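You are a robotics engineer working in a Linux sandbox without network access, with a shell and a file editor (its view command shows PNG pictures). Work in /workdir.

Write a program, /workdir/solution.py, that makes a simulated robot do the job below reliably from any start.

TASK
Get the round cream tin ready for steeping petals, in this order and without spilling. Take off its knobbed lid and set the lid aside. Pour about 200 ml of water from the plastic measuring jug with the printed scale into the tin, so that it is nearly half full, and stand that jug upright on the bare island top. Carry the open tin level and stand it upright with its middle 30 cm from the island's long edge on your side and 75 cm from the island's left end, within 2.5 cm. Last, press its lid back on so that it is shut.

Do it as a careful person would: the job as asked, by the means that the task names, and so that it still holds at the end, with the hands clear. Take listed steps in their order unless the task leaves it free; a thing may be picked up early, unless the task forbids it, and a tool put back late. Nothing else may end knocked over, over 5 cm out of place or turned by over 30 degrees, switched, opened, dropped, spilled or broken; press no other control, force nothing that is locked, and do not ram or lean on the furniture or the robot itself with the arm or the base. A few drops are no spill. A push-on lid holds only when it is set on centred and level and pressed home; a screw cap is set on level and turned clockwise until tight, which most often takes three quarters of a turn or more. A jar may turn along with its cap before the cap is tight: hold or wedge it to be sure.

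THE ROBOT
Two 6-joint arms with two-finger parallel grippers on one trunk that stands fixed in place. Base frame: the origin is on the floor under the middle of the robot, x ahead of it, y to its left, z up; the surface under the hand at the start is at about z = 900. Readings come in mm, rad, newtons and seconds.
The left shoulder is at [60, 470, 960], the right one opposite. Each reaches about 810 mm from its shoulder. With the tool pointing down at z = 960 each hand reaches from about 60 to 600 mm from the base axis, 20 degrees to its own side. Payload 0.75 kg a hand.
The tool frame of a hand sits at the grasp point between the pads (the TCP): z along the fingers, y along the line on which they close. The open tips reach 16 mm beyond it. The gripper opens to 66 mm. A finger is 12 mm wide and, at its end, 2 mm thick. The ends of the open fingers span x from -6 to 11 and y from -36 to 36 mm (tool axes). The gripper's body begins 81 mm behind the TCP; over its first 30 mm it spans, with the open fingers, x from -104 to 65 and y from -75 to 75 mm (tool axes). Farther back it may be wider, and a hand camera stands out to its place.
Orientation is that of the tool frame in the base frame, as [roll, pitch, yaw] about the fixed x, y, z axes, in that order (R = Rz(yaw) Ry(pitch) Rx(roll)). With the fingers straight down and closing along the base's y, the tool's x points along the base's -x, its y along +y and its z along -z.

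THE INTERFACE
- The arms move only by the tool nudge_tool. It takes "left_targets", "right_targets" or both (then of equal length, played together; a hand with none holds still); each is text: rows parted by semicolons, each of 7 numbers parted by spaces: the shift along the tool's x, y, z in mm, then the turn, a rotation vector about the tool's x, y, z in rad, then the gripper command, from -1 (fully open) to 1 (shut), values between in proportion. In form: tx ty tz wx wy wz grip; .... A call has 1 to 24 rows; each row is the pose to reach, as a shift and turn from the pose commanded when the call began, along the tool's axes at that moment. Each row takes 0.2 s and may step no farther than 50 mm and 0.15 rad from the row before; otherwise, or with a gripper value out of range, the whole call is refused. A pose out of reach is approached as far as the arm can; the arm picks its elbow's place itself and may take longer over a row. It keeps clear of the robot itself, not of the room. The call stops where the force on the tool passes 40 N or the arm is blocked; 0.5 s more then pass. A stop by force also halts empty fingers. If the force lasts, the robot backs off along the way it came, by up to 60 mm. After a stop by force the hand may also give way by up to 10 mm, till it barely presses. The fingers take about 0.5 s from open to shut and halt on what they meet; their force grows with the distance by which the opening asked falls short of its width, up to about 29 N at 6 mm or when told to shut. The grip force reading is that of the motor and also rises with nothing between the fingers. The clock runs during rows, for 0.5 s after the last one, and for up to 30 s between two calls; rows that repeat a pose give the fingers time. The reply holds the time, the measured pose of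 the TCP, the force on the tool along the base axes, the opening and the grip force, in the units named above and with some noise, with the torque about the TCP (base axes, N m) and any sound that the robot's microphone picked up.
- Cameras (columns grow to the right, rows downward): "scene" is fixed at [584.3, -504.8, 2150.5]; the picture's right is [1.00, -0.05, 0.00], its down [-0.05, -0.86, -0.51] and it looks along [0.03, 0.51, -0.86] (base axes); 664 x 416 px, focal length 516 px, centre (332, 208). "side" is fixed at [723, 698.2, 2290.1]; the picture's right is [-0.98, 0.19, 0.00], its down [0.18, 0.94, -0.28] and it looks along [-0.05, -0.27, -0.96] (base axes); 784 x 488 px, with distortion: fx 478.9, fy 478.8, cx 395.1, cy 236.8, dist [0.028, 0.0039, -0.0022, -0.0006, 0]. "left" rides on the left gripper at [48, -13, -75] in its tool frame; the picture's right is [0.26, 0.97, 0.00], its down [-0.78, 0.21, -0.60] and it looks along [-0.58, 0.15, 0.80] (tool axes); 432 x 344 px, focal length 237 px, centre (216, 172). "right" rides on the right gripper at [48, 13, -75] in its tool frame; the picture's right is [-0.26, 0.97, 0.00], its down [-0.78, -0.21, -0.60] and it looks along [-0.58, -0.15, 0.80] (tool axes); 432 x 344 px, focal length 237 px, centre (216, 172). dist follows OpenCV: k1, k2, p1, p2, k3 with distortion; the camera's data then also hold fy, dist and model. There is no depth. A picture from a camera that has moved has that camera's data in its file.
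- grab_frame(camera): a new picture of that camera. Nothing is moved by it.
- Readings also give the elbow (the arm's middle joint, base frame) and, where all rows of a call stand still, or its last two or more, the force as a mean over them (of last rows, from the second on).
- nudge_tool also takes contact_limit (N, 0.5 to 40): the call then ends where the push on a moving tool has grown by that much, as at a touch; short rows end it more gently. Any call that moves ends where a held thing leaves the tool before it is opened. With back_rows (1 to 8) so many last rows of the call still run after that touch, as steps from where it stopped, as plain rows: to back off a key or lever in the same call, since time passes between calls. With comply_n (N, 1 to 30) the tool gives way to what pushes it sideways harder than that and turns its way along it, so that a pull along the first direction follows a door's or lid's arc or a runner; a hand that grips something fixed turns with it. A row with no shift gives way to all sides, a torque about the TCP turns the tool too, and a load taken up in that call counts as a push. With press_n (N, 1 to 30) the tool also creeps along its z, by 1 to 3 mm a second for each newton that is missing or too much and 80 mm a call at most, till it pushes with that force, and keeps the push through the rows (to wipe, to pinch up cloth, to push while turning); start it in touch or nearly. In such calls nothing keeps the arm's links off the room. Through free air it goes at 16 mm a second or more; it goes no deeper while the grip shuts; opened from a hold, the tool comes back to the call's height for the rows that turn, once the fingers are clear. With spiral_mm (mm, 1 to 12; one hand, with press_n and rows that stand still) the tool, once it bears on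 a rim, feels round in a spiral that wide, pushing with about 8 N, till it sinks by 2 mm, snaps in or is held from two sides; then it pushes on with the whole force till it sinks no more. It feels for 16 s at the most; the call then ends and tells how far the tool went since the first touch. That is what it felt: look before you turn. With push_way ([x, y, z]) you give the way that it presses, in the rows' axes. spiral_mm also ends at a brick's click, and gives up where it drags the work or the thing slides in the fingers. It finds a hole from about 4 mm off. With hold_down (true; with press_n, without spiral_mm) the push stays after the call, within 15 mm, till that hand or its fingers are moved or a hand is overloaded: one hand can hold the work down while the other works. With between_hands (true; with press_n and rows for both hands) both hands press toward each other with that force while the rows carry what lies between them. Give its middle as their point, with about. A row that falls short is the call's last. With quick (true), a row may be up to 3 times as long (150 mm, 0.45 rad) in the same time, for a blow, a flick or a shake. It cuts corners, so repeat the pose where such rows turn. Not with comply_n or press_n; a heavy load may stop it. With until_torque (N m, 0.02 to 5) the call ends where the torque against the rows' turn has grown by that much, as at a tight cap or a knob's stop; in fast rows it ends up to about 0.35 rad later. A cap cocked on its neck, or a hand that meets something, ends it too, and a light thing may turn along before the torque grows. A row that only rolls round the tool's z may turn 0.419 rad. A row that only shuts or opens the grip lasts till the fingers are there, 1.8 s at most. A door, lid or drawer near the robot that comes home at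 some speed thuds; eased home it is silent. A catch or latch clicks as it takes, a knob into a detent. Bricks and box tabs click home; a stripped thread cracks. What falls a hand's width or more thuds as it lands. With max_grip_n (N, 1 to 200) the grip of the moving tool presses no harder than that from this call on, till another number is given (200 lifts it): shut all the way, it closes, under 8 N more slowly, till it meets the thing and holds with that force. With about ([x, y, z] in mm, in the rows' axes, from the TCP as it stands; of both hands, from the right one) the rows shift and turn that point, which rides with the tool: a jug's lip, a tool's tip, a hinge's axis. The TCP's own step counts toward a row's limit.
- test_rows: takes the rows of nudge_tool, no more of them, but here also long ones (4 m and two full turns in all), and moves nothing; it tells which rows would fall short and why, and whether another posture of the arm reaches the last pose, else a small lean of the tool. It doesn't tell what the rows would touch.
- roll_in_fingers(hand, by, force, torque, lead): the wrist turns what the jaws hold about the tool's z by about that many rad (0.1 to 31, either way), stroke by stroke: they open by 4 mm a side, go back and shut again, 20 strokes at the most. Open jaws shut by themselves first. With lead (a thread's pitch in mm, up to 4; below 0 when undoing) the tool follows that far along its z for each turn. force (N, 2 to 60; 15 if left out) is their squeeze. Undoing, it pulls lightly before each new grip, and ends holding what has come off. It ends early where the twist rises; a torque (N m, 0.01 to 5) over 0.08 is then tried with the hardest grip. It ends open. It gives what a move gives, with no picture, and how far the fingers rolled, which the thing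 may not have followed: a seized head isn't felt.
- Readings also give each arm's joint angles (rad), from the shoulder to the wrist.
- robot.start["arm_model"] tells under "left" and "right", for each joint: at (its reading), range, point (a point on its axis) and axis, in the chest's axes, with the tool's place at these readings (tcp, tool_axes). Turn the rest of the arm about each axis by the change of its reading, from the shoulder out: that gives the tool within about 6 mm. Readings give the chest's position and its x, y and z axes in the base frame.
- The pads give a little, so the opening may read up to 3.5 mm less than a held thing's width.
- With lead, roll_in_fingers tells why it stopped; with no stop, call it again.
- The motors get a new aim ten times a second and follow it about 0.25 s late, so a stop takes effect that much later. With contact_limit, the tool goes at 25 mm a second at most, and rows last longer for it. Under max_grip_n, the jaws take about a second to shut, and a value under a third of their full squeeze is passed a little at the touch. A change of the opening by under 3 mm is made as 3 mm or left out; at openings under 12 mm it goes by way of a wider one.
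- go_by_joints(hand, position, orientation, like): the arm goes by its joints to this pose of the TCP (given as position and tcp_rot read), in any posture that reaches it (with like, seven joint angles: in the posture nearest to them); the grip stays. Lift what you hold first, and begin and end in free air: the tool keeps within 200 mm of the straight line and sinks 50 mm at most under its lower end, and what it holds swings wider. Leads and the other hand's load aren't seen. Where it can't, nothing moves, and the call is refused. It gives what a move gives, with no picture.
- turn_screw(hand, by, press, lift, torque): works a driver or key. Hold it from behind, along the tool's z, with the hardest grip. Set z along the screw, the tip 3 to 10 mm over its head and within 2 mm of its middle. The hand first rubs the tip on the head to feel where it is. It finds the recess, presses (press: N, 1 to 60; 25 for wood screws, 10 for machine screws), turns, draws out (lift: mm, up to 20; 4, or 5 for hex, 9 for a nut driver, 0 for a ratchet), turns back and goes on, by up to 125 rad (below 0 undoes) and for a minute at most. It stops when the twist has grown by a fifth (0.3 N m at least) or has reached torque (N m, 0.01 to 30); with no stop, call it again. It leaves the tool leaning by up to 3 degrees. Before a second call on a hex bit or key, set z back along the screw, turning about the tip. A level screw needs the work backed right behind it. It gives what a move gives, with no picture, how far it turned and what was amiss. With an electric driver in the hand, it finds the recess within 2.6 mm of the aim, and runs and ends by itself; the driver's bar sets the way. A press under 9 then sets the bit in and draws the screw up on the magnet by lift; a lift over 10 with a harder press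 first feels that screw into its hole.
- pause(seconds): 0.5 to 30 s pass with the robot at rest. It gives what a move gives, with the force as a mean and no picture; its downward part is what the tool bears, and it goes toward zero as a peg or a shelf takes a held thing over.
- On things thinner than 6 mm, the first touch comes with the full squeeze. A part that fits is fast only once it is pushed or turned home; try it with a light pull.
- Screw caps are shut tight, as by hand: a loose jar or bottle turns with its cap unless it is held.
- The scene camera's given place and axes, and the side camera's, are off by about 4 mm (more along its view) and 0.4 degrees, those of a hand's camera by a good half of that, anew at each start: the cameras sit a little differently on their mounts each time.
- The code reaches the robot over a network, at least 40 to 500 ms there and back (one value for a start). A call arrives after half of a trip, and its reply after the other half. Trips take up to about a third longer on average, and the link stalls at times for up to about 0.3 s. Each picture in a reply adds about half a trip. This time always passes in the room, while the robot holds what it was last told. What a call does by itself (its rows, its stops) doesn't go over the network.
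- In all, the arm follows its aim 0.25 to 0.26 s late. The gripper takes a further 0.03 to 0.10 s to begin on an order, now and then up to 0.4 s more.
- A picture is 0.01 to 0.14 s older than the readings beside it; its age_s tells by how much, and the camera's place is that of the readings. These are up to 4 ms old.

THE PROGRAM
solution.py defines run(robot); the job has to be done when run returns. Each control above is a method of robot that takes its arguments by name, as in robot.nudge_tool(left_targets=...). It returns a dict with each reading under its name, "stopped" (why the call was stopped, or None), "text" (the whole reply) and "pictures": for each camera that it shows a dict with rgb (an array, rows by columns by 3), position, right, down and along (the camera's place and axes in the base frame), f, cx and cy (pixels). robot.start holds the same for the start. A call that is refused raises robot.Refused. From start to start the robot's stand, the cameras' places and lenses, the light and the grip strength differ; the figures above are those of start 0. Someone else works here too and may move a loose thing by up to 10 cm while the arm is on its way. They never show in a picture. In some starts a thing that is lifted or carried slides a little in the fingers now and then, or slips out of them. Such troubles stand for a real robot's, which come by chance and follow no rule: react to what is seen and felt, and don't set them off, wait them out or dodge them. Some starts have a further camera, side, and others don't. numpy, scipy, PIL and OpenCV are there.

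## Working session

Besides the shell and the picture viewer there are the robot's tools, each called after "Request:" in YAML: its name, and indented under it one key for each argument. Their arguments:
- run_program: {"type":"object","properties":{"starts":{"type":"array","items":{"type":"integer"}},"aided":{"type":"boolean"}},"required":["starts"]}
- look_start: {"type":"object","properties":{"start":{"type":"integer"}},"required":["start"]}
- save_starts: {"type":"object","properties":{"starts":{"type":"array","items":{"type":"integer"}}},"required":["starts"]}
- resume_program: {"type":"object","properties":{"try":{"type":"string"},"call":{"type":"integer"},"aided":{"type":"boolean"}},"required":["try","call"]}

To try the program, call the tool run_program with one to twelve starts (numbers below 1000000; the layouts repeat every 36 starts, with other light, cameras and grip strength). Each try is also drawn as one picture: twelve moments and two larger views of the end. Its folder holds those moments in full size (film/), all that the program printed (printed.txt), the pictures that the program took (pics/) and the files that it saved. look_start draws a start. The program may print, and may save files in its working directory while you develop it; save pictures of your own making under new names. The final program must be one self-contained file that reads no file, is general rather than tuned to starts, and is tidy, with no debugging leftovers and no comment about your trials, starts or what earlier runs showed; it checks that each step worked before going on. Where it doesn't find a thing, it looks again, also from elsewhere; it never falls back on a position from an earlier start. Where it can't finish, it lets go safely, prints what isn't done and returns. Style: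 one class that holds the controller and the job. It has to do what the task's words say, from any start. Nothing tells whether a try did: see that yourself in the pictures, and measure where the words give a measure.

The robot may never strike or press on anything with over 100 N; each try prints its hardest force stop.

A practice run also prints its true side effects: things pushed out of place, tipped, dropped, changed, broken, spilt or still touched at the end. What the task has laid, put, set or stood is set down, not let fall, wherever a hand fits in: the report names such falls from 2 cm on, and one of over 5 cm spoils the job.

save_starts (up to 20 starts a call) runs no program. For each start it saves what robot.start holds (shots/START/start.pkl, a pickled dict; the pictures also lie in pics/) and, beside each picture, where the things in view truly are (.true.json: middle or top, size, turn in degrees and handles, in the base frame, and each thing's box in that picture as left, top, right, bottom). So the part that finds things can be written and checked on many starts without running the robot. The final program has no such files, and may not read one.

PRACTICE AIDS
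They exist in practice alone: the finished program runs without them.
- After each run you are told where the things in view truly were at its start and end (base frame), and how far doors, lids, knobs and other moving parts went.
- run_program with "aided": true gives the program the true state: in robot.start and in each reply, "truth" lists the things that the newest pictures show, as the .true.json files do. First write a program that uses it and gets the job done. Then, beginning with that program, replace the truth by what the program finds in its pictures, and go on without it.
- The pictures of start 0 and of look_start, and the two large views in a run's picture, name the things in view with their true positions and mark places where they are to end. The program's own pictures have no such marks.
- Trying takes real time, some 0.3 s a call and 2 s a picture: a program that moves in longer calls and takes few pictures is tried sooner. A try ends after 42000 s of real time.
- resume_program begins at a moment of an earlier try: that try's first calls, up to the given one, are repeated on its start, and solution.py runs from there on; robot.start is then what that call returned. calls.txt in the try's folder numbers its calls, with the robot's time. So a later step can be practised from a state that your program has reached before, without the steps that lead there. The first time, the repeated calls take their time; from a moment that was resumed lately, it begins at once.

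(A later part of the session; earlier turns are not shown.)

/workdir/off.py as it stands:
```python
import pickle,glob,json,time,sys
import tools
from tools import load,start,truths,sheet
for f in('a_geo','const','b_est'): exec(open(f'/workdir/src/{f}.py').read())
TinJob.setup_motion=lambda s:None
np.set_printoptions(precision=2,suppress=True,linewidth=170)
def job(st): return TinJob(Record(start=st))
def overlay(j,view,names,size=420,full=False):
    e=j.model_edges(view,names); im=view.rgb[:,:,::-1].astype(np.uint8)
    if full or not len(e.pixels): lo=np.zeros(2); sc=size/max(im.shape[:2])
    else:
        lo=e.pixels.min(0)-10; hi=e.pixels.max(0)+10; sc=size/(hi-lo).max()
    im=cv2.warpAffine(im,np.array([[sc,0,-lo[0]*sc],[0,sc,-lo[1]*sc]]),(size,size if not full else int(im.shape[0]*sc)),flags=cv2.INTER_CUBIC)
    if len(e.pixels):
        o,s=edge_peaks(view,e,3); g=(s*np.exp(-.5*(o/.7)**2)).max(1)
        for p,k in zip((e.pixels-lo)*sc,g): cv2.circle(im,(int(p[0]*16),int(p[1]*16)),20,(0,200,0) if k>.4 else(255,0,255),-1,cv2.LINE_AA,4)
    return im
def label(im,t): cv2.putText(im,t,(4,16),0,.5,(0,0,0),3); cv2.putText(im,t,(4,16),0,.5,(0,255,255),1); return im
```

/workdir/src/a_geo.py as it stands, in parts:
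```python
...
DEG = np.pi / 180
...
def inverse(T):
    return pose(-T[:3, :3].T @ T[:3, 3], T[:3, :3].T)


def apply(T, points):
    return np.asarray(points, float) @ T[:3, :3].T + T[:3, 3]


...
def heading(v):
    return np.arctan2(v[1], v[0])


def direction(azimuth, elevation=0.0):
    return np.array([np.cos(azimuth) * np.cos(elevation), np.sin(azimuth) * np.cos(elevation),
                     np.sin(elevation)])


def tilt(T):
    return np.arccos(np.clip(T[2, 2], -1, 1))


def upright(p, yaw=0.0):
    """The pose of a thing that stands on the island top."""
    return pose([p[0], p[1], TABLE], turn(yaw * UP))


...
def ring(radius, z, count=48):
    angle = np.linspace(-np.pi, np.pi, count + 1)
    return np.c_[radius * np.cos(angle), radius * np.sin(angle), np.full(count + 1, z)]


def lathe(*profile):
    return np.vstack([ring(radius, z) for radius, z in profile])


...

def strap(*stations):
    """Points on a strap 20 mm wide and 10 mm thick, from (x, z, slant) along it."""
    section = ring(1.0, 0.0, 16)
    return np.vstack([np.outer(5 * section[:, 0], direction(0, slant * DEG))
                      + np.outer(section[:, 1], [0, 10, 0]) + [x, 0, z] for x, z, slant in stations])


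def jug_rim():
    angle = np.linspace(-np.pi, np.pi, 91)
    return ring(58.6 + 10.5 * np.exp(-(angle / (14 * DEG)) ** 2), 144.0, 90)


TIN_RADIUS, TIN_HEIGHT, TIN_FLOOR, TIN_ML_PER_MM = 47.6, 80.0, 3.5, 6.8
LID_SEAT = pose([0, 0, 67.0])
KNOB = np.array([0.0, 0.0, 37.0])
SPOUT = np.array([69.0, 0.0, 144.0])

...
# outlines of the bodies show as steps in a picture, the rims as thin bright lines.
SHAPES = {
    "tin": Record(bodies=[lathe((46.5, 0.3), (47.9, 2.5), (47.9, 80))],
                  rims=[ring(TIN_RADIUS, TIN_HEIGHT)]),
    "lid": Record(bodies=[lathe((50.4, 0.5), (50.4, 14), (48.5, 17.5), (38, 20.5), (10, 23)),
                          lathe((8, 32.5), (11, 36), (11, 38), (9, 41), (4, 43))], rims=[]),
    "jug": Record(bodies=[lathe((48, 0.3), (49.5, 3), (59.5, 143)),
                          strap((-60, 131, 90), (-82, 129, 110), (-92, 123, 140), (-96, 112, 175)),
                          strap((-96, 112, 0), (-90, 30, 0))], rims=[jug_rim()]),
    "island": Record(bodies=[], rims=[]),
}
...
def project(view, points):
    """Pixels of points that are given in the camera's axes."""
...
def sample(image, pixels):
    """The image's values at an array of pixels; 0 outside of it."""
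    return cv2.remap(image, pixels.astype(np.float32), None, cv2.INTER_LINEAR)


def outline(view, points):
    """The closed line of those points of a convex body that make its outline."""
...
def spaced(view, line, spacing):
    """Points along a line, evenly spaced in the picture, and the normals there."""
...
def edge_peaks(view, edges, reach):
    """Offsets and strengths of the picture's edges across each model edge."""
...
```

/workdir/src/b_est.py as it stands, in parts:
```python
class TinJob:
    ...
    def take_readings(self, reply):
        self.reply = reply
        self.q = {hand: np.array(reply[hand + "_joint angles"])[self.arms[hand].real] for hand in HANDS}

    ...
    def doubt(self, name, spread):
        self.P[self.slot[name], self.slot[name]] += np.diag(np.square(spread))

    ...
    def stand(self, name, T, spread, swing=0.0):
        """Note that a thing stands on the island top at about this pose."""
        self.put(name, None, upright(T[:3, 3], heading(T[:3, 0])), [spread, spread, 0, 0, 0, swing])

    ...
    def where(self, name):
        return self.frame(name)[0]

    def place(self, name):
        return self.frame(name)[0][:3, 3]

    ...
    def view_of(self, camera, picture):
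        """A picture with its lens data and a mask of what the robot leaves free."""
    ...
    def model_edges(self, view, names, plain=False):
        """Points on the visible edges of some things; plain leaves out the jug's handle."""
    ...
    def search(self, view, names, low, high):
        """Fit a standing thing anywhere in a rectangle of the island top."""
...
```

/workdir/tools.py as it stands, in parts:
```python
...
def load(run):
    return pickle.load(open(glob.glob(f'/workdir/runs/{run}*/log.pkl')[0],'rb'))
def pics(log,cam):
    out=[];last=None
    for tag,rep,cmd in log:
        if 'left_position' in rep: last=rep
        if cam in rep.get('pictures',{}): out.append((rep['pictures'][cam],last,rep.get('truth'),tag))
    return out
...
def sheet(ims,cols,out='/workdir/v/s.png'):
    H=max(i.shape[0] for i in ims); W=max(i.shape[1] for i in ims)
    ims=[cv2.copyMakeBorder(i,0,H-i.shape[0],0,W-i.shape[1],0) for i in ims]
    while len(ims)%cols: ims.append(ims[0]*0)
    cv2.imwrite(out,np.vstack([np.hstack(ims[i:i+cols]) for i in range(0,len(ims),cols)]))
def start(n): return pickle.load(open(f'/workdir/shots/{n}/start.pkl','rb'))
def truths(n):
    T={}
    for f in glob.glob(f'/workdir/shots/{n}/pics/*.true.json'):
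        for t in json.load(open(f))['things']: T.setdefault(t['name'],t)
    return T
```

View /workdir/v/s.png

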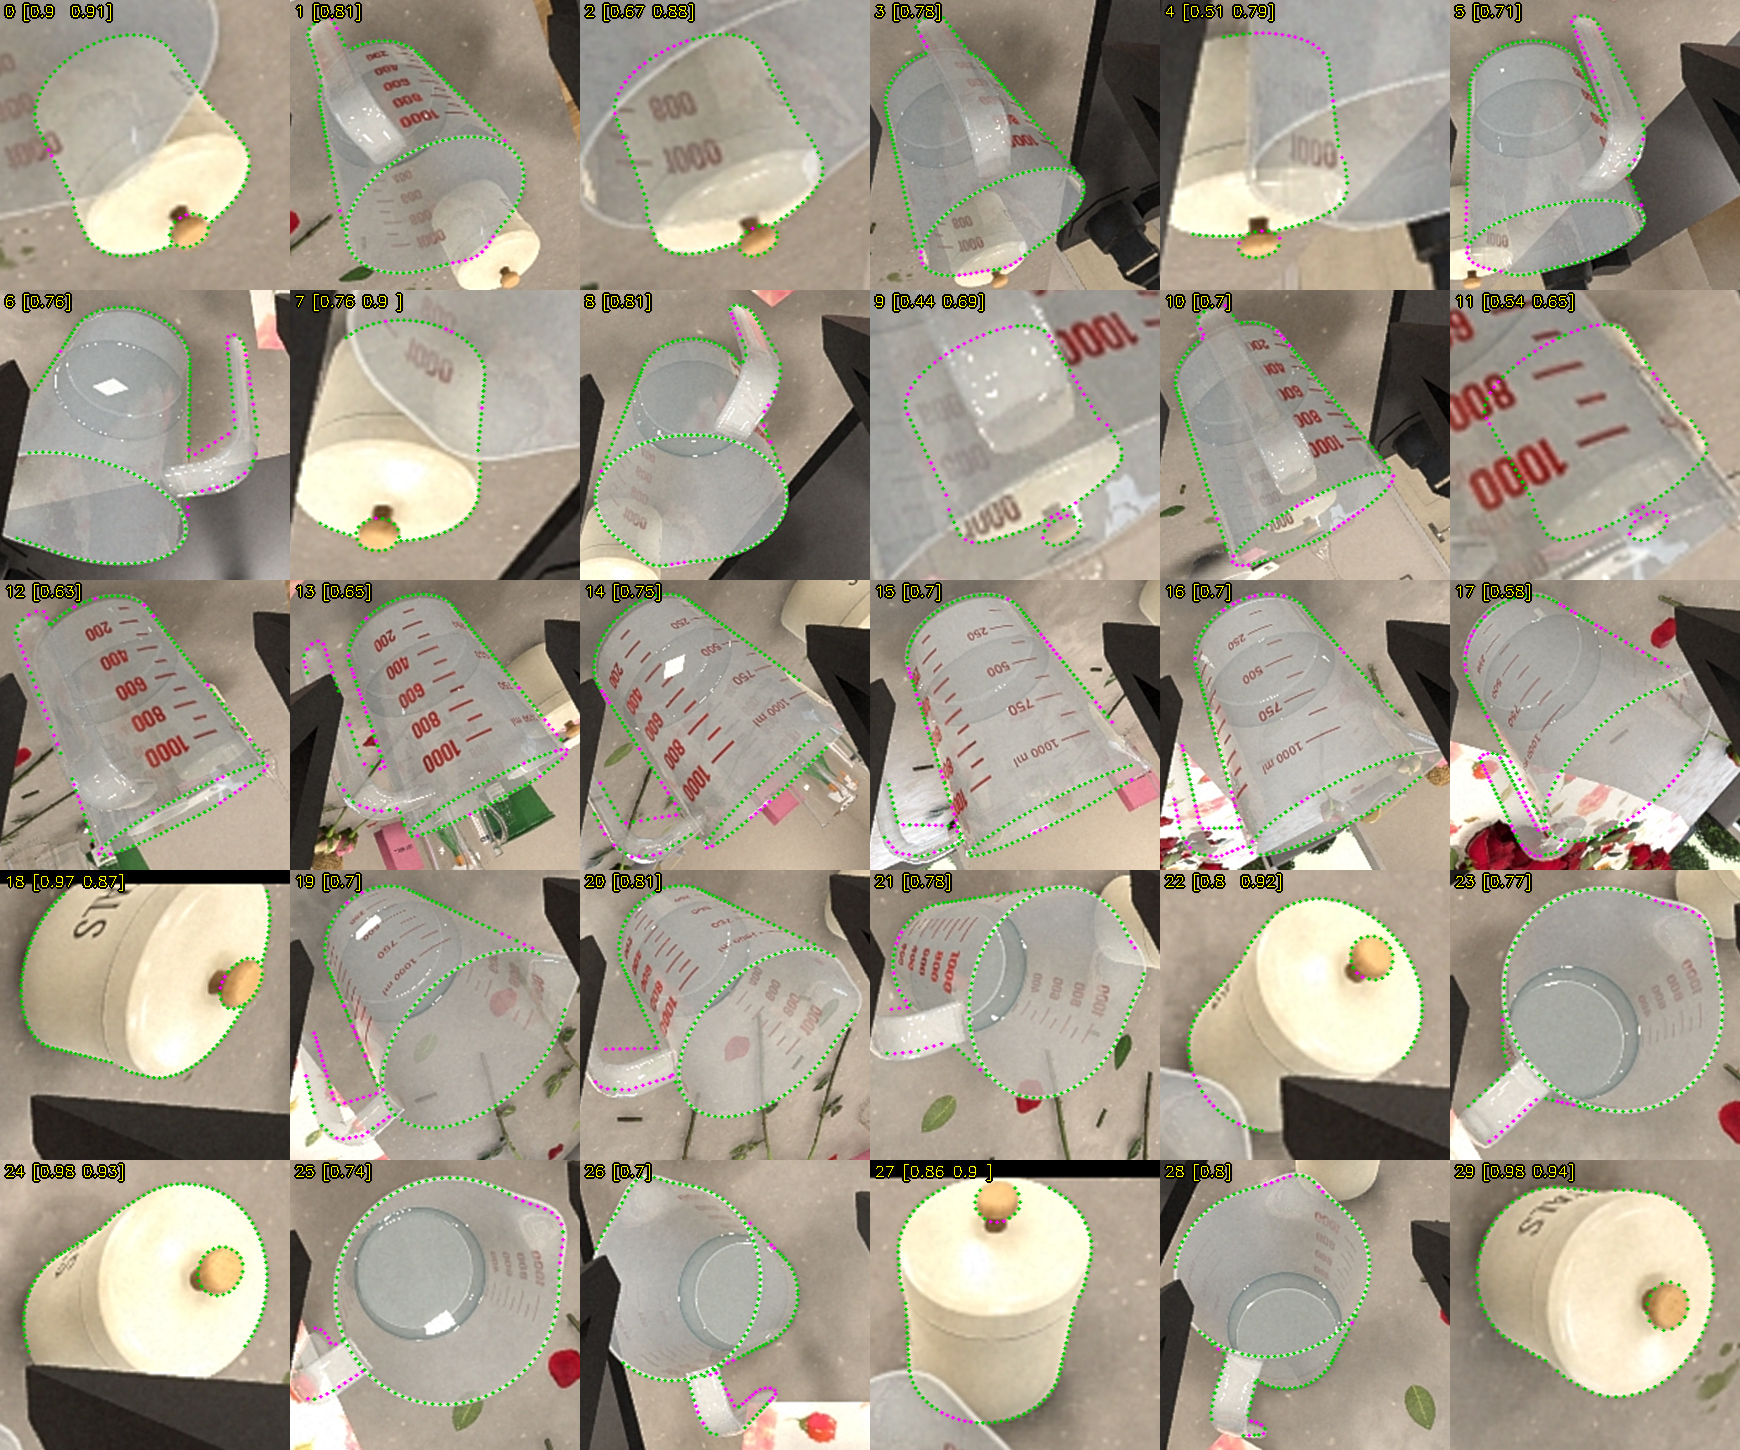

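```bash
cd /workdir && python3 -c "
from tools import *
T=truths(0)
for n in('measuring jug','petal tin','lid'): print(T[n])
" && cat > shape.py <<'EOF'
from off import *
from scipy.optimize import least_squares
def strap2(hw,ht,*st):
    s=ring(1.,0.,16); s[:,:2]=np.sign(s[:,:2])*np.abs(s[:,:2])**.7
    return np.vstack([np.outer(ht*s[:,0],direction(0,a*DEG))+np.outer(s[:,1],[0,hw,0])+[x,0,z] for x,z,a in st])
p0=dict(rr=58.6,rz=144,amp=11.5,wid=14,drop=0,b0=48,b1=49.5,b2=59.5,hw=10,ht=5,z0=133,z1=132,x2=-90,z2=127,x3=-95,z3=116,x4=-90,z4=30,
        t0=46.5,t1=47.9,l0=50.4,l1=50.4,lz1=14,l2=48.5,lz2=17.5,lz3=20.5,k0=8,kz0=32.5,k1=11,k2=9,kz2=41,kz3=43)
def shapes(p):
    p=Record(**p); a=np.linspace(-np.pi,np.pi,91); b=np.exp(-(a/(p.wid*DEG))**2)
    return {'jug':Record(bodies=[lathe((p.b0,.3),(p.b1,3),(p.b2,143)),strap2(p.hw,p.ht,(-60,p.z0,90),(-80,p.z1,105),(p.x2,p.z2,140)),strap2(p.hw,p.ht,(p.x2,p.z2,140),(p.x3,p.z3,180),(p.x4,p.z4,180))],rims=[ring(p.rr+p.amp*b,p.rz,90)-np.outer(b*p.drop,UP)]),
     'tin':Record(bodies=[lathe((p.t0,.3),(p.t1,2.5),(p.t1,80))],rims=[ring(47.6,80)]),
     'lid':Record(bodies=[lathe((p.l0,.5),(p.l1,p.lz1),(p.l2,p.lz2),(38,p.lz3),(10,23)),lathe((p.k0,p.kz0),(p.k1,36),(p.k1,38),(p.k2,p.kz2),(4,p.kz3))],rims=[])}
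def lines(view,T,S): return [project(view,outline(view,apply(T,b))) for b in S.bodies]+[project(view,apply(T,r)) for r in S.rims]
def dist(L,P):
    d=np.diff(L,axis=0); t=np.clip(((P[:,None]-L[:-1])*d).sum(2)/((d*d).sum(1)+1e-9),0,1); v=P[:,None]-L[:-1]-t[...,None]*d; n=np.linalg.norm(v,axis=2); k=n.argmin(1); i=np.arange(len(P))
    return n[i,k]*np.sign(d[k,0]*v[i,k,1]-d[k,1]*v[i,k,0])
p=dict(p0); L=load('006')
for it in range(5):
    SHAPES.update(shapes(p)); j=job(L[0][1]); obs=[]; ims=[]; Q=[]
    j.stand('tin',upright([410,70]),1); j.put('lid','tin',LID_SEAT,[0]*6); j.stand('jug',upright([410,-151],np.pi/2),1,.003)
    for tag,rep,cmd in L:
        if 'left_position' in rep: j.take_readings(rep)
        for cam,pic in rep.get('pictures',{}).items():
            if cam not in HANDS or tag=='start': continue
            j.x[j.slot[cam+' play']]=0; j.P[j.slot[cam+' play']]=0; j.P[:,j.slot[cam+' play']]=0; j.doubt(cam+' play',PLAY*1.5)
            v=j.view_of(cam,pic)
            for names in(['tin','lid'],['jug']):
                e=j.model_edges(v,names)
                if e.shown<.6 or np.linalg.norm(j.place(names[0])-j.place(v.camera))>(390 if names[0]=='jug' else 350): continue
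                q=j.fit(v,names); Q.append(q.mean()); e=j.model_edges(v,names); o,s=edge_peaks(v,e,4); sg=[2.5,2,1.5,1,1][it]; w=s*np.exp(-.5*(o/sg)**2); k=w.argmax(1); i=np.arange(len(k)); P=e.pixels+e.normals*(o[i,k]*e.grain)[:,None]
                if names[0]=='jug': ims.append(overlay(j,v,names,290))
                for ow,n in enumerate(names):
                    T=inverse(j.where(v.camera))@j.where(n); m=(e.owner==ow)&(w[i,k]>.15)
                    if m.any(): obs.append((v,T,n,P[m],np.argmin([abs(dist(l,e.pixels[m])) for l in lines(v,T,SHAPES[n])],0)))
    keys=list(p)
    def res(x):
        S=shapes(dict(zip(keys,x))); return np.concatenate([dist(l,P[a==k]) for v,T,n,P,a in obs for k,l in enumerate(lines(v,T,S[n])) if (a==k).any()]+[(x-list(p0.values()))*.3])
    r=least_squares(res,list(p.values()),loss='cauchy',f_scale=.5,max_nfev=4,diff_step=None,x_scale=1); p=dict(zip(keys,r.x))
    print(np.mean(Q).round(3),np.median(abs(r.fun)).round(3),j.x[j.slot['right']]/DEG,j.x[j.slot['left']]/DEG,j.x[j.slot['right camera']]/[1,1,1,DEG,DEG,DEG],j.x[j.slot['left camera']]/[1,1,1,DEG,DEG,DEG],j.place('jug'))
print({k:round(float(v),1) for k,v in p.items()}); sheet([ims[i] for i in(0,2,3,4,6,7,8,12,13,14,15,17)],6)
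EOF
time python3 shape.py
```

```text
{'name': 'measuring jug', 'centre': [410.0, -165.0, 972.0], 'size': [173.0, 120.0, 145.0], 'yaw': -90.0, 'tilt': 0, 'foot_top_z': [900.0, 1045.0], 'handles': [[410.0, -245.0, 980.0]], 'box': [425, 44, 465, 109]}
{'name': 'petal tin', 'centre': [410.0, 70.0, 940.0], 'size': [96.0, 96.0, 80.0], 'yaw': -90.0, 'tilt': 0, 'foot_top_z': [900.0, 980.0], 'box': [441, 148, 472, 169]}
{'name': 'lid', 'centre': [410.0, 70.0, 988.0], 'size': [101.0, 101.0, 44.0], 'yaw': -90.0, 'tilt': 0, 'foot_top_z': [966.0, 1010.0], 'handles': [[410.0, 70.0, 1005.0]], 'box': [442, 128, 476, 160]}
0.789 0.211 [-0.62 -0.77  1.38  1.99 -1.44 -5.89] [-0.9  -0.19  0.16  1.74  0.9  -3.7 ] [-0.02 -1.73  1.57  0.04  0.25 -0.05] [ 1.49  0.13 -0.29  0.13  0.11  0.05] [ 410.47 -149.62  900.  ]
0.82 0.173 [-0.61 -0.68  1.17  1.98 -1.31 -5.77] [-0.81 -0.14  0.09  1.6   0.93 -3.33] [-0.04 -1.61  2.1   0.04  0.23 -0.05] [ 1.49 -0.07 -0.48  0.16  0.1   0.04] [ 410.65 -149.49  900.  ]
0.828 0.157 [-0.62 -0.66  1.17  1.98 -1.33 -5.74] [-0.78 -0.07 -0.05  1.58  1.05 -3.17] [-0.28 -1.47  1.87  0.07  0.27 -0.06] [ 1.38 -0.16 -0.46  0.16  0.13  0.04] [ 410.91 -149.47  900.  ]
0.836 0.149 [-0.66 -0.6   1.09  1.99 -1.28 -5.76] [-0.78 -0.03 -0.12  1.57  1.1  -2.98] [-0.4  -1.57  1.82  0.05  0.3  -0.06] [ 1.48 -0.37 -0.39  0.16  0.11  0.05] [ 411.27 -149.54  900.  ]
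0.839 0.147 [-0.65 -0.6   1.09  1.96 -1.28 -5.7 ] [-0.78 -0.01 -0.17  1.58  1.14 -2.95] [-0.33 -1.44  1.73  0.06  0.28 -0.06] [ 1.46 -0.41 -0.36  0.15  0.12  0.05] [ 411.33 -149.65  900.  ]
{'rr': 58.3, 'rz': 143.9, 'amp': 11.8, 'wid': 17.4, 'drop': 0.1, 'b0': 48.9, 'b1': 50.0, 'b2': 59.3, 'hw': 10.2, 'ht': 4.0, 'z0': 133.3, 'z1': 133.9, 'x2': -92.4, 'z2': 128.4, 'x3': -96.0, 'z3': 116.2, 'x4': -92.3, 'z4': 35.0, 't0': 46.8, 't1': 48.1, 'l0': 50.4, 'l1': 49.8, 'lz1': 15.3, 'l2': 46.0, 'lz2': 19.3, 'lz3': 22.5, 'k0': 9.9, 'kz0': 34.6, 'k1': 10.6, 'k2': 9.4, 'kz2': 41.1, 'kz3': 43.2}
real	0m28.373s
user	0m29.568s
sys	0m0.221s
```

View /workdir/v/s.png

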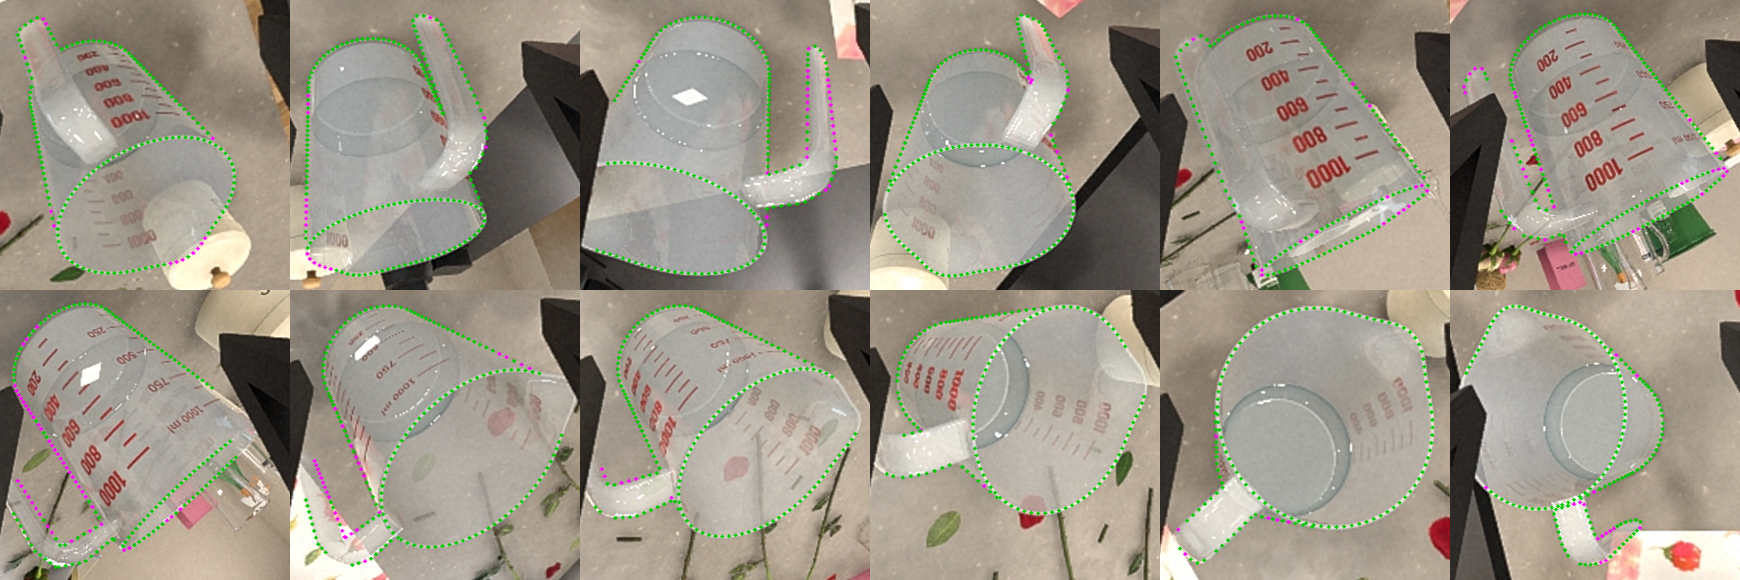

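```bash
cd /workdir && python3 - <<'EOF'
s=open('src/a_geo.py').read()
a=s.index('def strap('); b=s.index('TIN_RADIUS,')
s=s[:a]+'''def strap(*stations):
    """Points on a strap 20 mm wide and 9 mm thick, from (x, z, slant) along it."""
    section = ring(1.0, 0.0, 16)
    section = np.sign(section) * np.abs(section) ** 0.7
    return np.vstack([np.outer(4.5 * section[:, 0], direction(0, slant * DEG))
                      + np.outer(section[:, 1], [0, 10.2, 0]) + [x, 0, z] for x, z, slant in stations])


def jug_rim():
    angle = np.linspace(-np.pi, np.pi, 91)
    return ring(58.3 + 11.8 * np.exp(-(angle / (17.4 * DEG)) ** 2), 144.0, 90)


'''+s[b:]
a=s.index('SHAPES = {'); b=s.index('    "island"')
s=s[:a]+'''SHAPES = {
    "tin": Record(bodies=[lathe((46.8, 0.3), (48, 2.5), (48, TIN_HEIGHT))],
                  rims=[ring(TIN_RADIUS, TIN_HEIGHT)]),
    "lid": Record(bodies=[lathe((50.4, 0.5), (49.8, 15.3), (46, 19.3), (38, 21.5), (10, 23)),
                          lathe((9.5, 34.3), (10.7, 36), (10.7, 38), (9.4, 41), (4, 43.2))], rims=[]),
    "jug": Record(bodies=[lathe((48.9, 0.3), (50, 3), (59.3, 143)),
                          strap((-60, 133.3, 90), (-80, 133.5, 105), (-92.4, 128, 140)),
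                          strap((-92.4, 128, 140), (-96.6, 116, 180), (-93, 35, 180))], rims=[jug_rim()]),
'''+s[b:]
s=s.replace('SPOUT = np.array([69.0,','SPOUT = np.array([70.0,')
open('src/a_geo.py','w').write(s)
EOF
cat > t2.py <<'EOF'
from off import *
from multiprocessing import Pool
def one(n):
    st=start(n); T=truths(n); out=f'{n:2d}'; ims=[]
    for cam in('scene','side'):
        for names,tr in((['tin','lid'],np.array(T['petal tin']['centre'][:2])),(['jug'],np.array(T['measuring jug']['centre'][:2])+[0,15])):
            j=job(st); j.put('lid','tin',LID_SEAT,[0]*6); v=j.view_of(cam,st['pictures'][cam]); t=time.time()
            q=j.search(v,names,np.array([270,-600]),np.array([690,600]))
            qs=sorted([r[0].mean() for r in j.results]+[0])[::-1]
            if names[0] in j.mount:
                err=np.linalg.norm(j.place(names[0])[:2]-tr); yaw=heading(j.where(names[0])[:3,0])/DEG
            else: err=yaw=999
            out+=f' | {"BAD" if err>30 else "   "} {err:3.0f} {qs[0]:.2f} {qs[1]:.2f}'+(f' y{yaw:4.0f}' if names[0]=='jug' else '')
    return out+f' {time.time()-t:.1f}s'
cv2.setNumThreads(1)
with Pool(2) as p: print('\n'.join(p.map(one,range(40))))
EOF
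OMP_NUM_THREADS=1 python3 t2.py
```

```text
 0 |       7 0.99 0.98 |       3 0.89 0.89 y  90 |       3 0.99 0.99 |      12 0.83 0.82 y  90 1.1s
 1 |      11 0.95 0.95 |       7 0.92 0.92 y  89 |       7 0.98 0.98 |       7 0.88 0.88 y  90 0.9s
 2 |       6 0.89 0.89 |      11 0.83 0.72 y  89 |       4 0.99 0.99 |       3 0.88 0.88 y  90 1.6s
 3 |      12 0.96 0.96 |      11 0.88 0.88 y  89 |      10 0.95 0.94 |      19 0.75 0.75 y  89 1.3s
 4 |       7 0.95 0.95 |       7 0.93 0.93 y  89 |       7 0.96 0.96 |       6 0.71 0.70 y  41 1.2s
 5 |       3 0.98 0.98 |       4 0.91 0.91 y  90 |       6 0.98 0.98 |       2 0.86 0.86 y  90 1.4s
 6 |       3 0.94 0.93 |       3 0.81 0.81 y  89 |       2 0.99 0.99 |       5 0.89 0.89 y  90 1.5s
 7 |       9 0.95 0.94 |      12 0.74 0.69 y  91 |       6 0.99 0.99 |       2 0.85 0.84 y  90 1.0s
 8 |       8 0.96 0.96 |      10 0.77 0.76 y  26 |      10 0.98 0.98 |       8 0.80 0.80 y  90 1.0s
 9 |       5 0.96 0.96 |       3 0.89 0.89 y  89 |       5 0.98 0.98 |       5 0.86 0.86 y  91 1.0s
10 |       3 0.97 0.97 |       3 0.92 0.92 y  90 |       1 0.97 0.97 |       6 0.88 0.88 y  90 1.8s
11 |       6 0.91 0.91 |       6 0.83 0.83 y  90 |       4 0.99 0.99 |       4 0.88 0.88 y  90 1.6s
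12 |       5 0.95 0.95 |       4 0.89 0.89 y  89 |       4 0.98 0.98 |       4 0.87 0.86 y  90 1.6s
13 |       8 0.97 0.97 |       5 0.91 0.91 y  89 |       5 0.98 0.98 |       2 0.84 0.84 y  90 0.9s
14 |       2 0.94 0.94 |       9 0.69 0.68 y  88 |       4 0.98 0.98 |       4 0.86 0.86 y  90 0.9s
15 |       6 0.94 0.94 |       7 0.95 0.95 y  90 |       4 0.95 0.95 |       4 0.81 0.81 y  89 1.6s
16 |       9 0.97 0.97 |       7 0.92 0.92 y  90 |       9 0.99 0.99 |      11 0.84 0.84 y  90 1.2s
17 |      11 0.93 0.93 |      15 0.80 0.80 y  88 |       2 0.99 0.99 |       4 0.79 0.79 y  91 1.2s
18 |       6 0.93 0.93 |       8 0.87 0.87 y  89 |       2 0.98 0.98 |       2 0.79 0.78 y  -9 0.8s
19 |       3 0.95 0.95 |       4 0.88 0.88 y  89 |       4 0.97 0.97 |       5 0.81 0.81 y  91 1.0s
20 |      13 0.94 0.94 |      20 0.76 0.75 y   4 |       2 0.98 0.98 |       6 0.84 0.84 y  90 1.5s
21 |       9 0.99 0.99 |       6 0.90 0.90 y  89 |       8 0.98 0.98 |      18 0.82 0.82 y  90 1.0s
22 |      13 0.98 0.98 |      12 0.88 0.88 y  90 |       7 0.95 0.95 |      14 0.70 0.69 y  91 1.2s
23 |       2 0.98 0.98 |       4 0.89 0.89 y  90 |       3 0.99 0.99 |       6 0.85 0.85 y  90 1.0s
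24 |       5 0.98 0.98 |       5 0.87 0.87 y  90 |       7 0.98 0.98 |       6 0.83 0.83 y  89 1.0s
25 |       4 0.98 0.98 |       3 0.91 0.91 y  90 |       8 0.98 0.98 |       7 0.88 0.88 y  90 1.4s
26 |       5 0.95 0.95 |       5 0.86 0.86 y  90 |       4 0.98 0.98 |       3 0.88 0.88 y  90 1.6s
27 |       9 0.95 0.95 |      16 0.73 0.73 y  91 |       5 0.99 0.99 |       5 0.89 0.89 y  90 0.8s
28 |       3 0.98 0.98 |       2 0.90 0.90 y  89 |       5 0.99 0.99 |       2 0.88 0.88 y  90 1.3s
29 |       3 0.95 0.95 |       4 0.86 0.86 y  90 |       4 0.99 0.99 |       3 0.86 0.86 y  90 1.0s
30 |       3 0.95 0.95 |       1 0.91 0.91 y  89 |       3 0.98 0.98 |      14 0.78 0.78 y  90 1.0s
31 |      11 0.95 0.95 |      10 0.78 0.78 y  88 |       3 0.95 0.95 |       7 0.90 0.90 y  90 1.6s
32 |       6 0.98 0.98 |       2 0.87 0.87 y  90 |       7 0.97 0.97 |       6 0.89 0.89 y  90 1.0s
33 |       6 0.98 0.98 |       4 0.89 0.89 y  90 |       4 0.94 0.94 | BAD 596 0.39 0.39 y 117 0.7s
34 |       6 0.98 0.98 |       4 0.90 0.90 y  91 |       4 0.98 0.98 |       5 0.80 0.33 y  88 0.9s
35 |      10 0.96 0.96 |      11 0.85 0.85 y  90 |       5 0.99 0.99 |       3 0.87 0.87 y  90 1.1s
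36 |       3 0.95 0.95 |       5 0.90 0.90 y  90 |       7 0.98 0.98 |       6 0.76 0.76 y -12 1.0s
37 |      10 0.95 0.95 |       3 0.89 0.89 y  89 |       2 0.98 0.98 |       9 0.86 0.86 y  90 1.3s
38 |       2 0.95 0.95 | BAD 414 0.43 0.42 y-168 |       7 0.99 0.98 |       6 0.89 0.89 y  90 0.8s
39 |       2 0.98 0.98 |       3 0.94 0.93 y  90 |       6 0.98 0.98 |       6 0.85 0.85 y  91 1.1s
```

```bash
cd /workdir && python3 -c "
from tools import *
L=load('009'); print([(i,t,list(r.get('pictures',{}))[:1] or '') for i,(t,r,c) in enumerate(L)])
" | sed "s/'//g; s/, )/)/g" | cut -c1-2500
```

```text
[(0, start, [scene]), (1, ), (2, ), (3, ), (4, ), (5, ), (6, ), (7, ), (8, ), (9, ), (10, ), (11, ), (12, , [left]), (13, ), (14, ), (15, , [right]), (16, ), (17, ), (18, ), (19, ), (20, , [right]), (21, , [scene]), (22, grip), (23, , [right]), (24, , [scene]), (25, lift), (26, , [right]), (27, , [scene]), (28, pre), (29, , [left]), (30, , [scene]), (31, 50), (32, , [left]), (33, , [right]), (34, , [scene]), (35, ), (36, , [left]), (37, pause), (38, , [left]), (39, , [right]), (40, ), (41, , [left]), (42, pause), (43, , [left]), (44, , [right]), (45, ), (46, , [left]), (47, pause), (48, , [left]), (49, , [right]), (50, ), (51, , [left]), (52, pause), (53, , [left]), (54, , [right]), (55, ), (56, , [left]), (57, pause), (58, , [left]), (59, , [right]), (60, ), (61, , [left]), (62, pause), (63, , [left]), (64, , [right]), (65, ), (66, , [left]), (67, pause), (68, , [left]), (69, , [right]), (70, ), (71, , [left]), (72, pause), (73, , [left]), (74, , [right]), (75, ), (76, , [left]), (77, pause), (78, , [left]), (79, , [right]), (80, ), (81, , [left]), (82, pause), (83, , [left]), (84, , [right]), (85, ), (86, , [left]), (87, pause), (88, , [left]), (89, , [right]), (90,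 ), (91, , [left]), (92, pause), (93, , [left]), (94, , [right]), (95, ), (96, , [left]), (97, pause), (98, , [left]), (99, , [right]), (100, ), (101, , [left]), (102, pause), (103, , [left]), (104, , [right]), (105, back), (106, back), (107, , [left]), (108, , [right]), (109, , [scene]), (110, , [side])]
```

```bash
cd /workdir && cat > t3.py <<'EOF'
from off import *
L=load('009'); j=job(L[0][1])
j.x[j.slot['right']]=np.array([-0.65,-0.6,1.09,1.96,-1.28,-5.7])*DEG; j.x[j.slot['left']]=np.array([-0.78,-0.01,-0.17,1.58,1.14,-2.95])*DEG; j.P*=.1
j.stand('tin',upright([410,70]),4); j.stand('jug',upright([410,-150],np.pi/2),2,.02)
g=np.array(list(itertools.product(np.arange(-59,60,2.),np.arange(-59,60,2.),np.arange(3,144,1.)))); g=g[np.hypot(g[:,0],g[:,1])<48.2+.066*g[:,2]]
def left_in(T): return np.sum(apply(T,g)[:,2]<apply(T,[69,0,144])[2])*4/1000
ims=[]; W=[]; ref=None
for i,(tag,rep,cmd) in enumerate(L):
    if 'left_position' in rep: j.take_readings(rep)
    if tag=='grip': j.put('jug','right',inverse(j.where('right'))@j.where('jug'),[5,5,5,.1,.1,.1])
    for cam,p in rep.get('pictures',{}).items():
        if cam!='left' or tag=='start' or (i>33 and L[i-1][0]!='pause' and i<105): continue
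        j.doubt('left play',PLAY*.3); v=j.view_of(cam,p); q=j.fit(v,['tin']); out=f'{i} {q}'
        if i>25:
            j.doubt('jug',[1,1,1,.01,.01,.01]); q=j.fit(v,['jug']); T=j.where('jug'); out+=f' jug {q} tilt {tilt(T)/DEG:.1f} keeps {left_in(T):.0f} spout {apply(T,SPOUT)-j.place("tin")} inhand {j.x[j.slot["jug"]]/[1,1,1,DEG,DEG,DEG]}'
            if len(W)%3==1: ims.append(overlay(j,v,['jug'],290))
        C=j.where(v.camera); a=heading(j.place('tin')-C[:3,3])+np.linspace(-70,70,71)*DEG; z=np.arange(75,0,-.5)
        P=np.dstack([46.8*np.cos(a)+0*z[:,None],46.8*np.sin(a)+0*z[:,None],z[:,None]+0*a])+j.place('tin'); w=sample(v.rgb,project(v,apply(inverse(C),P))); W.append(w)
        print(out)
A=np.hstack([cv2.resize(w[:,:,::-1],(100,300)) for w in W]); B=np.hstack([cv2.resize(128+2*(w-W[1])[:,:,::-1],(100,300)) for w in W])
im=np.clip(np.vstack([A*1.3,B]),0,255).astype(np.uint8)
for z in range(10,70,10):
    for o in(0,300): cv2.putText(im,f'-{z}',(0,o+int((75-z)*4)+4),0,.4,(0,255,255),1)
sheet([im,np.hstack(ims)],1); pickle.dump(W,open('v/walls009.pkl','wb'))
EOF
python3 t3.py
```

```text
12 [0.89]
29 [0.88] jug [0.54] tilt 4.8 keeps 1198 spout [ 34.   -57.96 177.83] inhand [ 0.01 -1.8   3.87 -1.12  0.3  -1.26]
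32 [0.88] jug [0.63] tilt 45.0 keeps 603 spout [  4.   -12.58 119.92] inhand [ 0.85 -2.65  4.18  2.61  0.22  0.01]
38 [0.86] jug [0.68] tilt 48.0 keeps 538 spout [  1.87  -6.59 121.35] inhand [ 2.62 -2.74  4.35  2.39  0.7  -0.41]
43 [0.87] jug [0.68] tilt 50.6 keeps 478 spout [  1.75  -8.21 117.09] inhand [ 2.76 -3.62  4.25  2.05  0.8  -0.26]
48 [0.87] jug [0.67] tilt 52.7 keeps 428 spout [  2.68  -7.73 118.74] inhand [ 3.7  -4.21  4.56  1.79  1.04 -0.47]
53 [0.89] jug [0.69] tilt 54.3 keeps 389 spout [  1.52  -7.73 116.95] inhand [ 4.29 -4.54  4.95  1.55  1.17 -0.91]
58 [0.89] jug [0.82] tilt 56.9 keeps 329 spout [  1.71  -7.58 114.15] inhand [ 4.36 -4.9   5.34  1.47  1.02 -1.2 ]
63 [0.87] jug [0.81] tilt 58.6 keeps 291 spout [  1.2   -7.43 112.9 ] inhand [ 5.17 -5.19  5.61  1.11  1.29 -1.08]
68 [0.84] jug [0.82] tilt 60.4 keeps 254 spout [  1.37  -7.63 112.89] inhand [ 5.27 -5.59  5.81  0.81  1.43 -0.99]
73 [0.88] jug [0.83] tilt 62.1 keeps 219 spout [  0.83  -6.83 111.67] inhand [ 5.42 -5.96  5.85  0.56  1.49 -1.04]
78 [0.87] jug [0.79] tilt 64.4 keeps 178 spout [  1.78  -7.57 110.76] inhand [ 5.81 -6.    5.78  0.42  1.43 -1.34]
83 [0.88] jug [0.83] tilt 66.3 keeps 145 spout [  1.17  -7.52 110.41] inhand [ 6.11 -6.47  6.21  0.45  1.56 -1.02]
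88 [0.86] jug [0.81] tilt 68.2 keeps 115 spout [  1.15  -6.18 110.46] inhand [ 6.2  -6.84  6.38  0.18  1.45 -1.1 ]
93 [0.83] jug [0.72] tilt 70.3 keeps 85 spout [  1.85  -7.8  108.3 ] inhand [ 6.6  -6.7   6.91  0.34  1.79 -1.  ]
98 [0.84] jug [0.76] tilt 72.0 keeps 63 spout [  2.34  -6.78 108.14] inhand [ 7.54 -7.08  7.73  0.35  1.87 -0.84]
103 [0.85] jug [0.81] tilt 74.5 keeps 37 spout [  3.44  -8.38 108.94] inhand [ 7.37 -6.45  7.89  0.14  1.92 -1.19]
107 [0.88] jug [0.64] tilt 6.2 keeps 1182 spout [ 43.01 -56.02 180.43] inhand [  9.63 -11.     9.85   1.85   2.62  -3.18]
```

View /workdir/v/s.png

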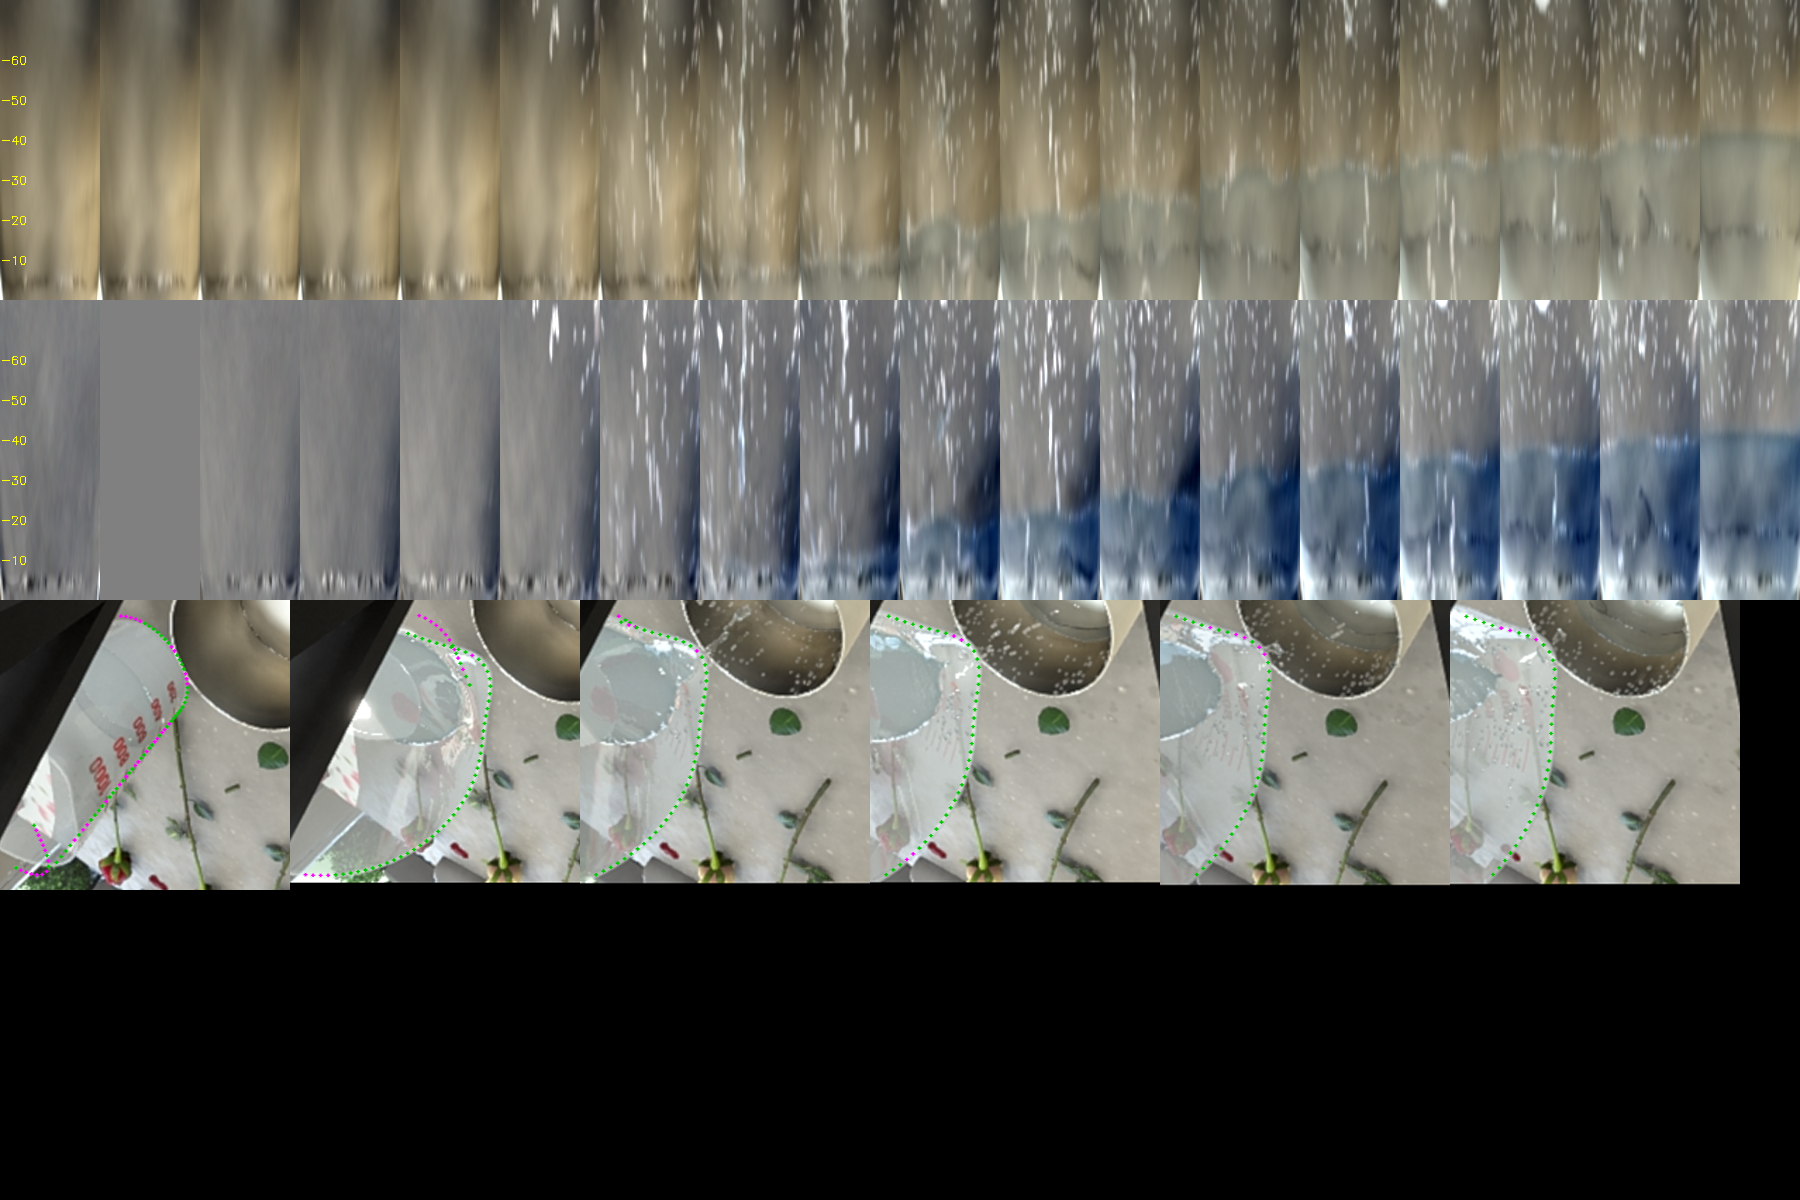

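```bash
cd /workdir && cat > t4.py <<'EOF'
from off import *
def vol(z): r=48.2+.066*z; return np.pi/3*(z-2.5)*(48.4**2+48.4*r+r*r)/1000
ims=[];ims2=[]
for run,idx in(('006',[5,14,15,16,19]),('010',[0,1])):
    L=load(run); j=job(L[0][1])
    j.x[j.slot['right']]=np.array([-0.65,-0.6,1.09,1.96,-1.28,-5.7])*DEG; j.P*=.1
    k=-1
    for i,(tag,rep,cmd) in enumerate(L):
        if 'left_position' in rep: j.take_readings(rep)
        if 'right' in rep.get('pictures',{}) and (tag not in('start','now') or run=='006'):
            k+=1
            if k not in idx: continue
            j.stand('jug',upright([410,-150],np.pi/2),4,.05); j.doubt('right play',PLAY); v=j.view_of('right',rep['pictures']['right']); q=j.fit(v,['jug']); T=inverse(j.where(v.camera))@j.where('jug')
            z=np.arange(120,0,-.5); P=np.array([ring(48.2+.066*h,h,96) for h in z]); w=sample(v.rgb,project(v,apply(T,P)))
            ims.append(np.clip((cv2.resize(w[:,:,::-1],(250,480))-150)*3+128,0,255).astype(np.uint8)); ims2.append(overlay(j,v,['jug'],250))
            # inside minus outside
            res=[]
            for h in z:
                pts,n=spaced(v,apply(T,ring(48.2+.066*h,h)),3); uv=project(v,pts); n=n*np.sign(((uv-uv.mean(0))*n).sum())
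                c=np.log(sample(v.rgb,uv[None]+np.array([-2.5,0,2.5])[:,None,None]*n)+10); g=c.mean(2); b=c[...,2]-c[...,0]
                res.append((np.clip(b[0]-b[2],-.03,.03).mean(),np.clip((g[0]+g[2])/2-g[1],-.05,.05).mean()))
            res=np.array(res); a=res[:,0].argmax(); b=res[:,1].argmax(); c=res.sum(1).argmax(); print(run,k,q,'blue',z[a],res[a,0].round(3),'dark',z[b],res[b,1].round(3),'sum',z[c],vol(z[c]).round())
for im in ims:
    for z in range(10,120,10): cv2.putText(im,f'-{z}',(0,int((120-z)*4)+4),0,.4,(0,255,255),1)
sheet([np.vstack([a,b]) for a,b in zip(ims,ims2)],7)
L=load('009'); print([(i,t['tilt']) for i,(tag,rep,_) in enumerate(L) for t in rep.get('truth') or [] if t['name']=='measuring jug' and 'pictures' in rep and rep['pictures']][::3])
print([(tag,rep['time_s']) for tag,rep,_ in L[50:66] if 'time_s' in rep])
EOF
python3 t4.py
```

```text
006 5 [0.88] blue 43.0 0.024 dark 20.0 0.009 sum 49.5 368.0
006 14 [0.91] blue 119.5 0.014 dark 117.5 0.011 sum 118.0 990.0
006 15 [0.96] blue 49.0 0.024 dark 20.0 0.014 sum 39.5 286.0
006 16 [0.9] blue 46.0 0.027 dark 36.5 0.026 sum 36.5 262.0
006 19 [0.94] blue 48.0 0.027 dark 38.5 0.018 sum 38.5 278.0
010 0 [0.61] blue 7.0 0.026 dark 119.0 0.011 sum 9.0 48.0
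010 1 [0.67] blue 5.0 0.022 dark 96.0 0.016 sum 0.5 -15.0
[(0, 0), (20, 0), (24, 0), (29, 11), (33, 50), (38, 53), (43, 56), (48, 58), (53, 59), (58, 61), (63, 63), (68, 65), (73, 67), (78, 69), (83, 71), (88, 73), (93, 75), (98, 77), (103, 79), (108, 8)]
[('', 64.4), ('pause', 67.1), ('', 68.8), ('pause', 71.4), ('', 73.0), ('pause', 75.8), ('', 77.3)]
```

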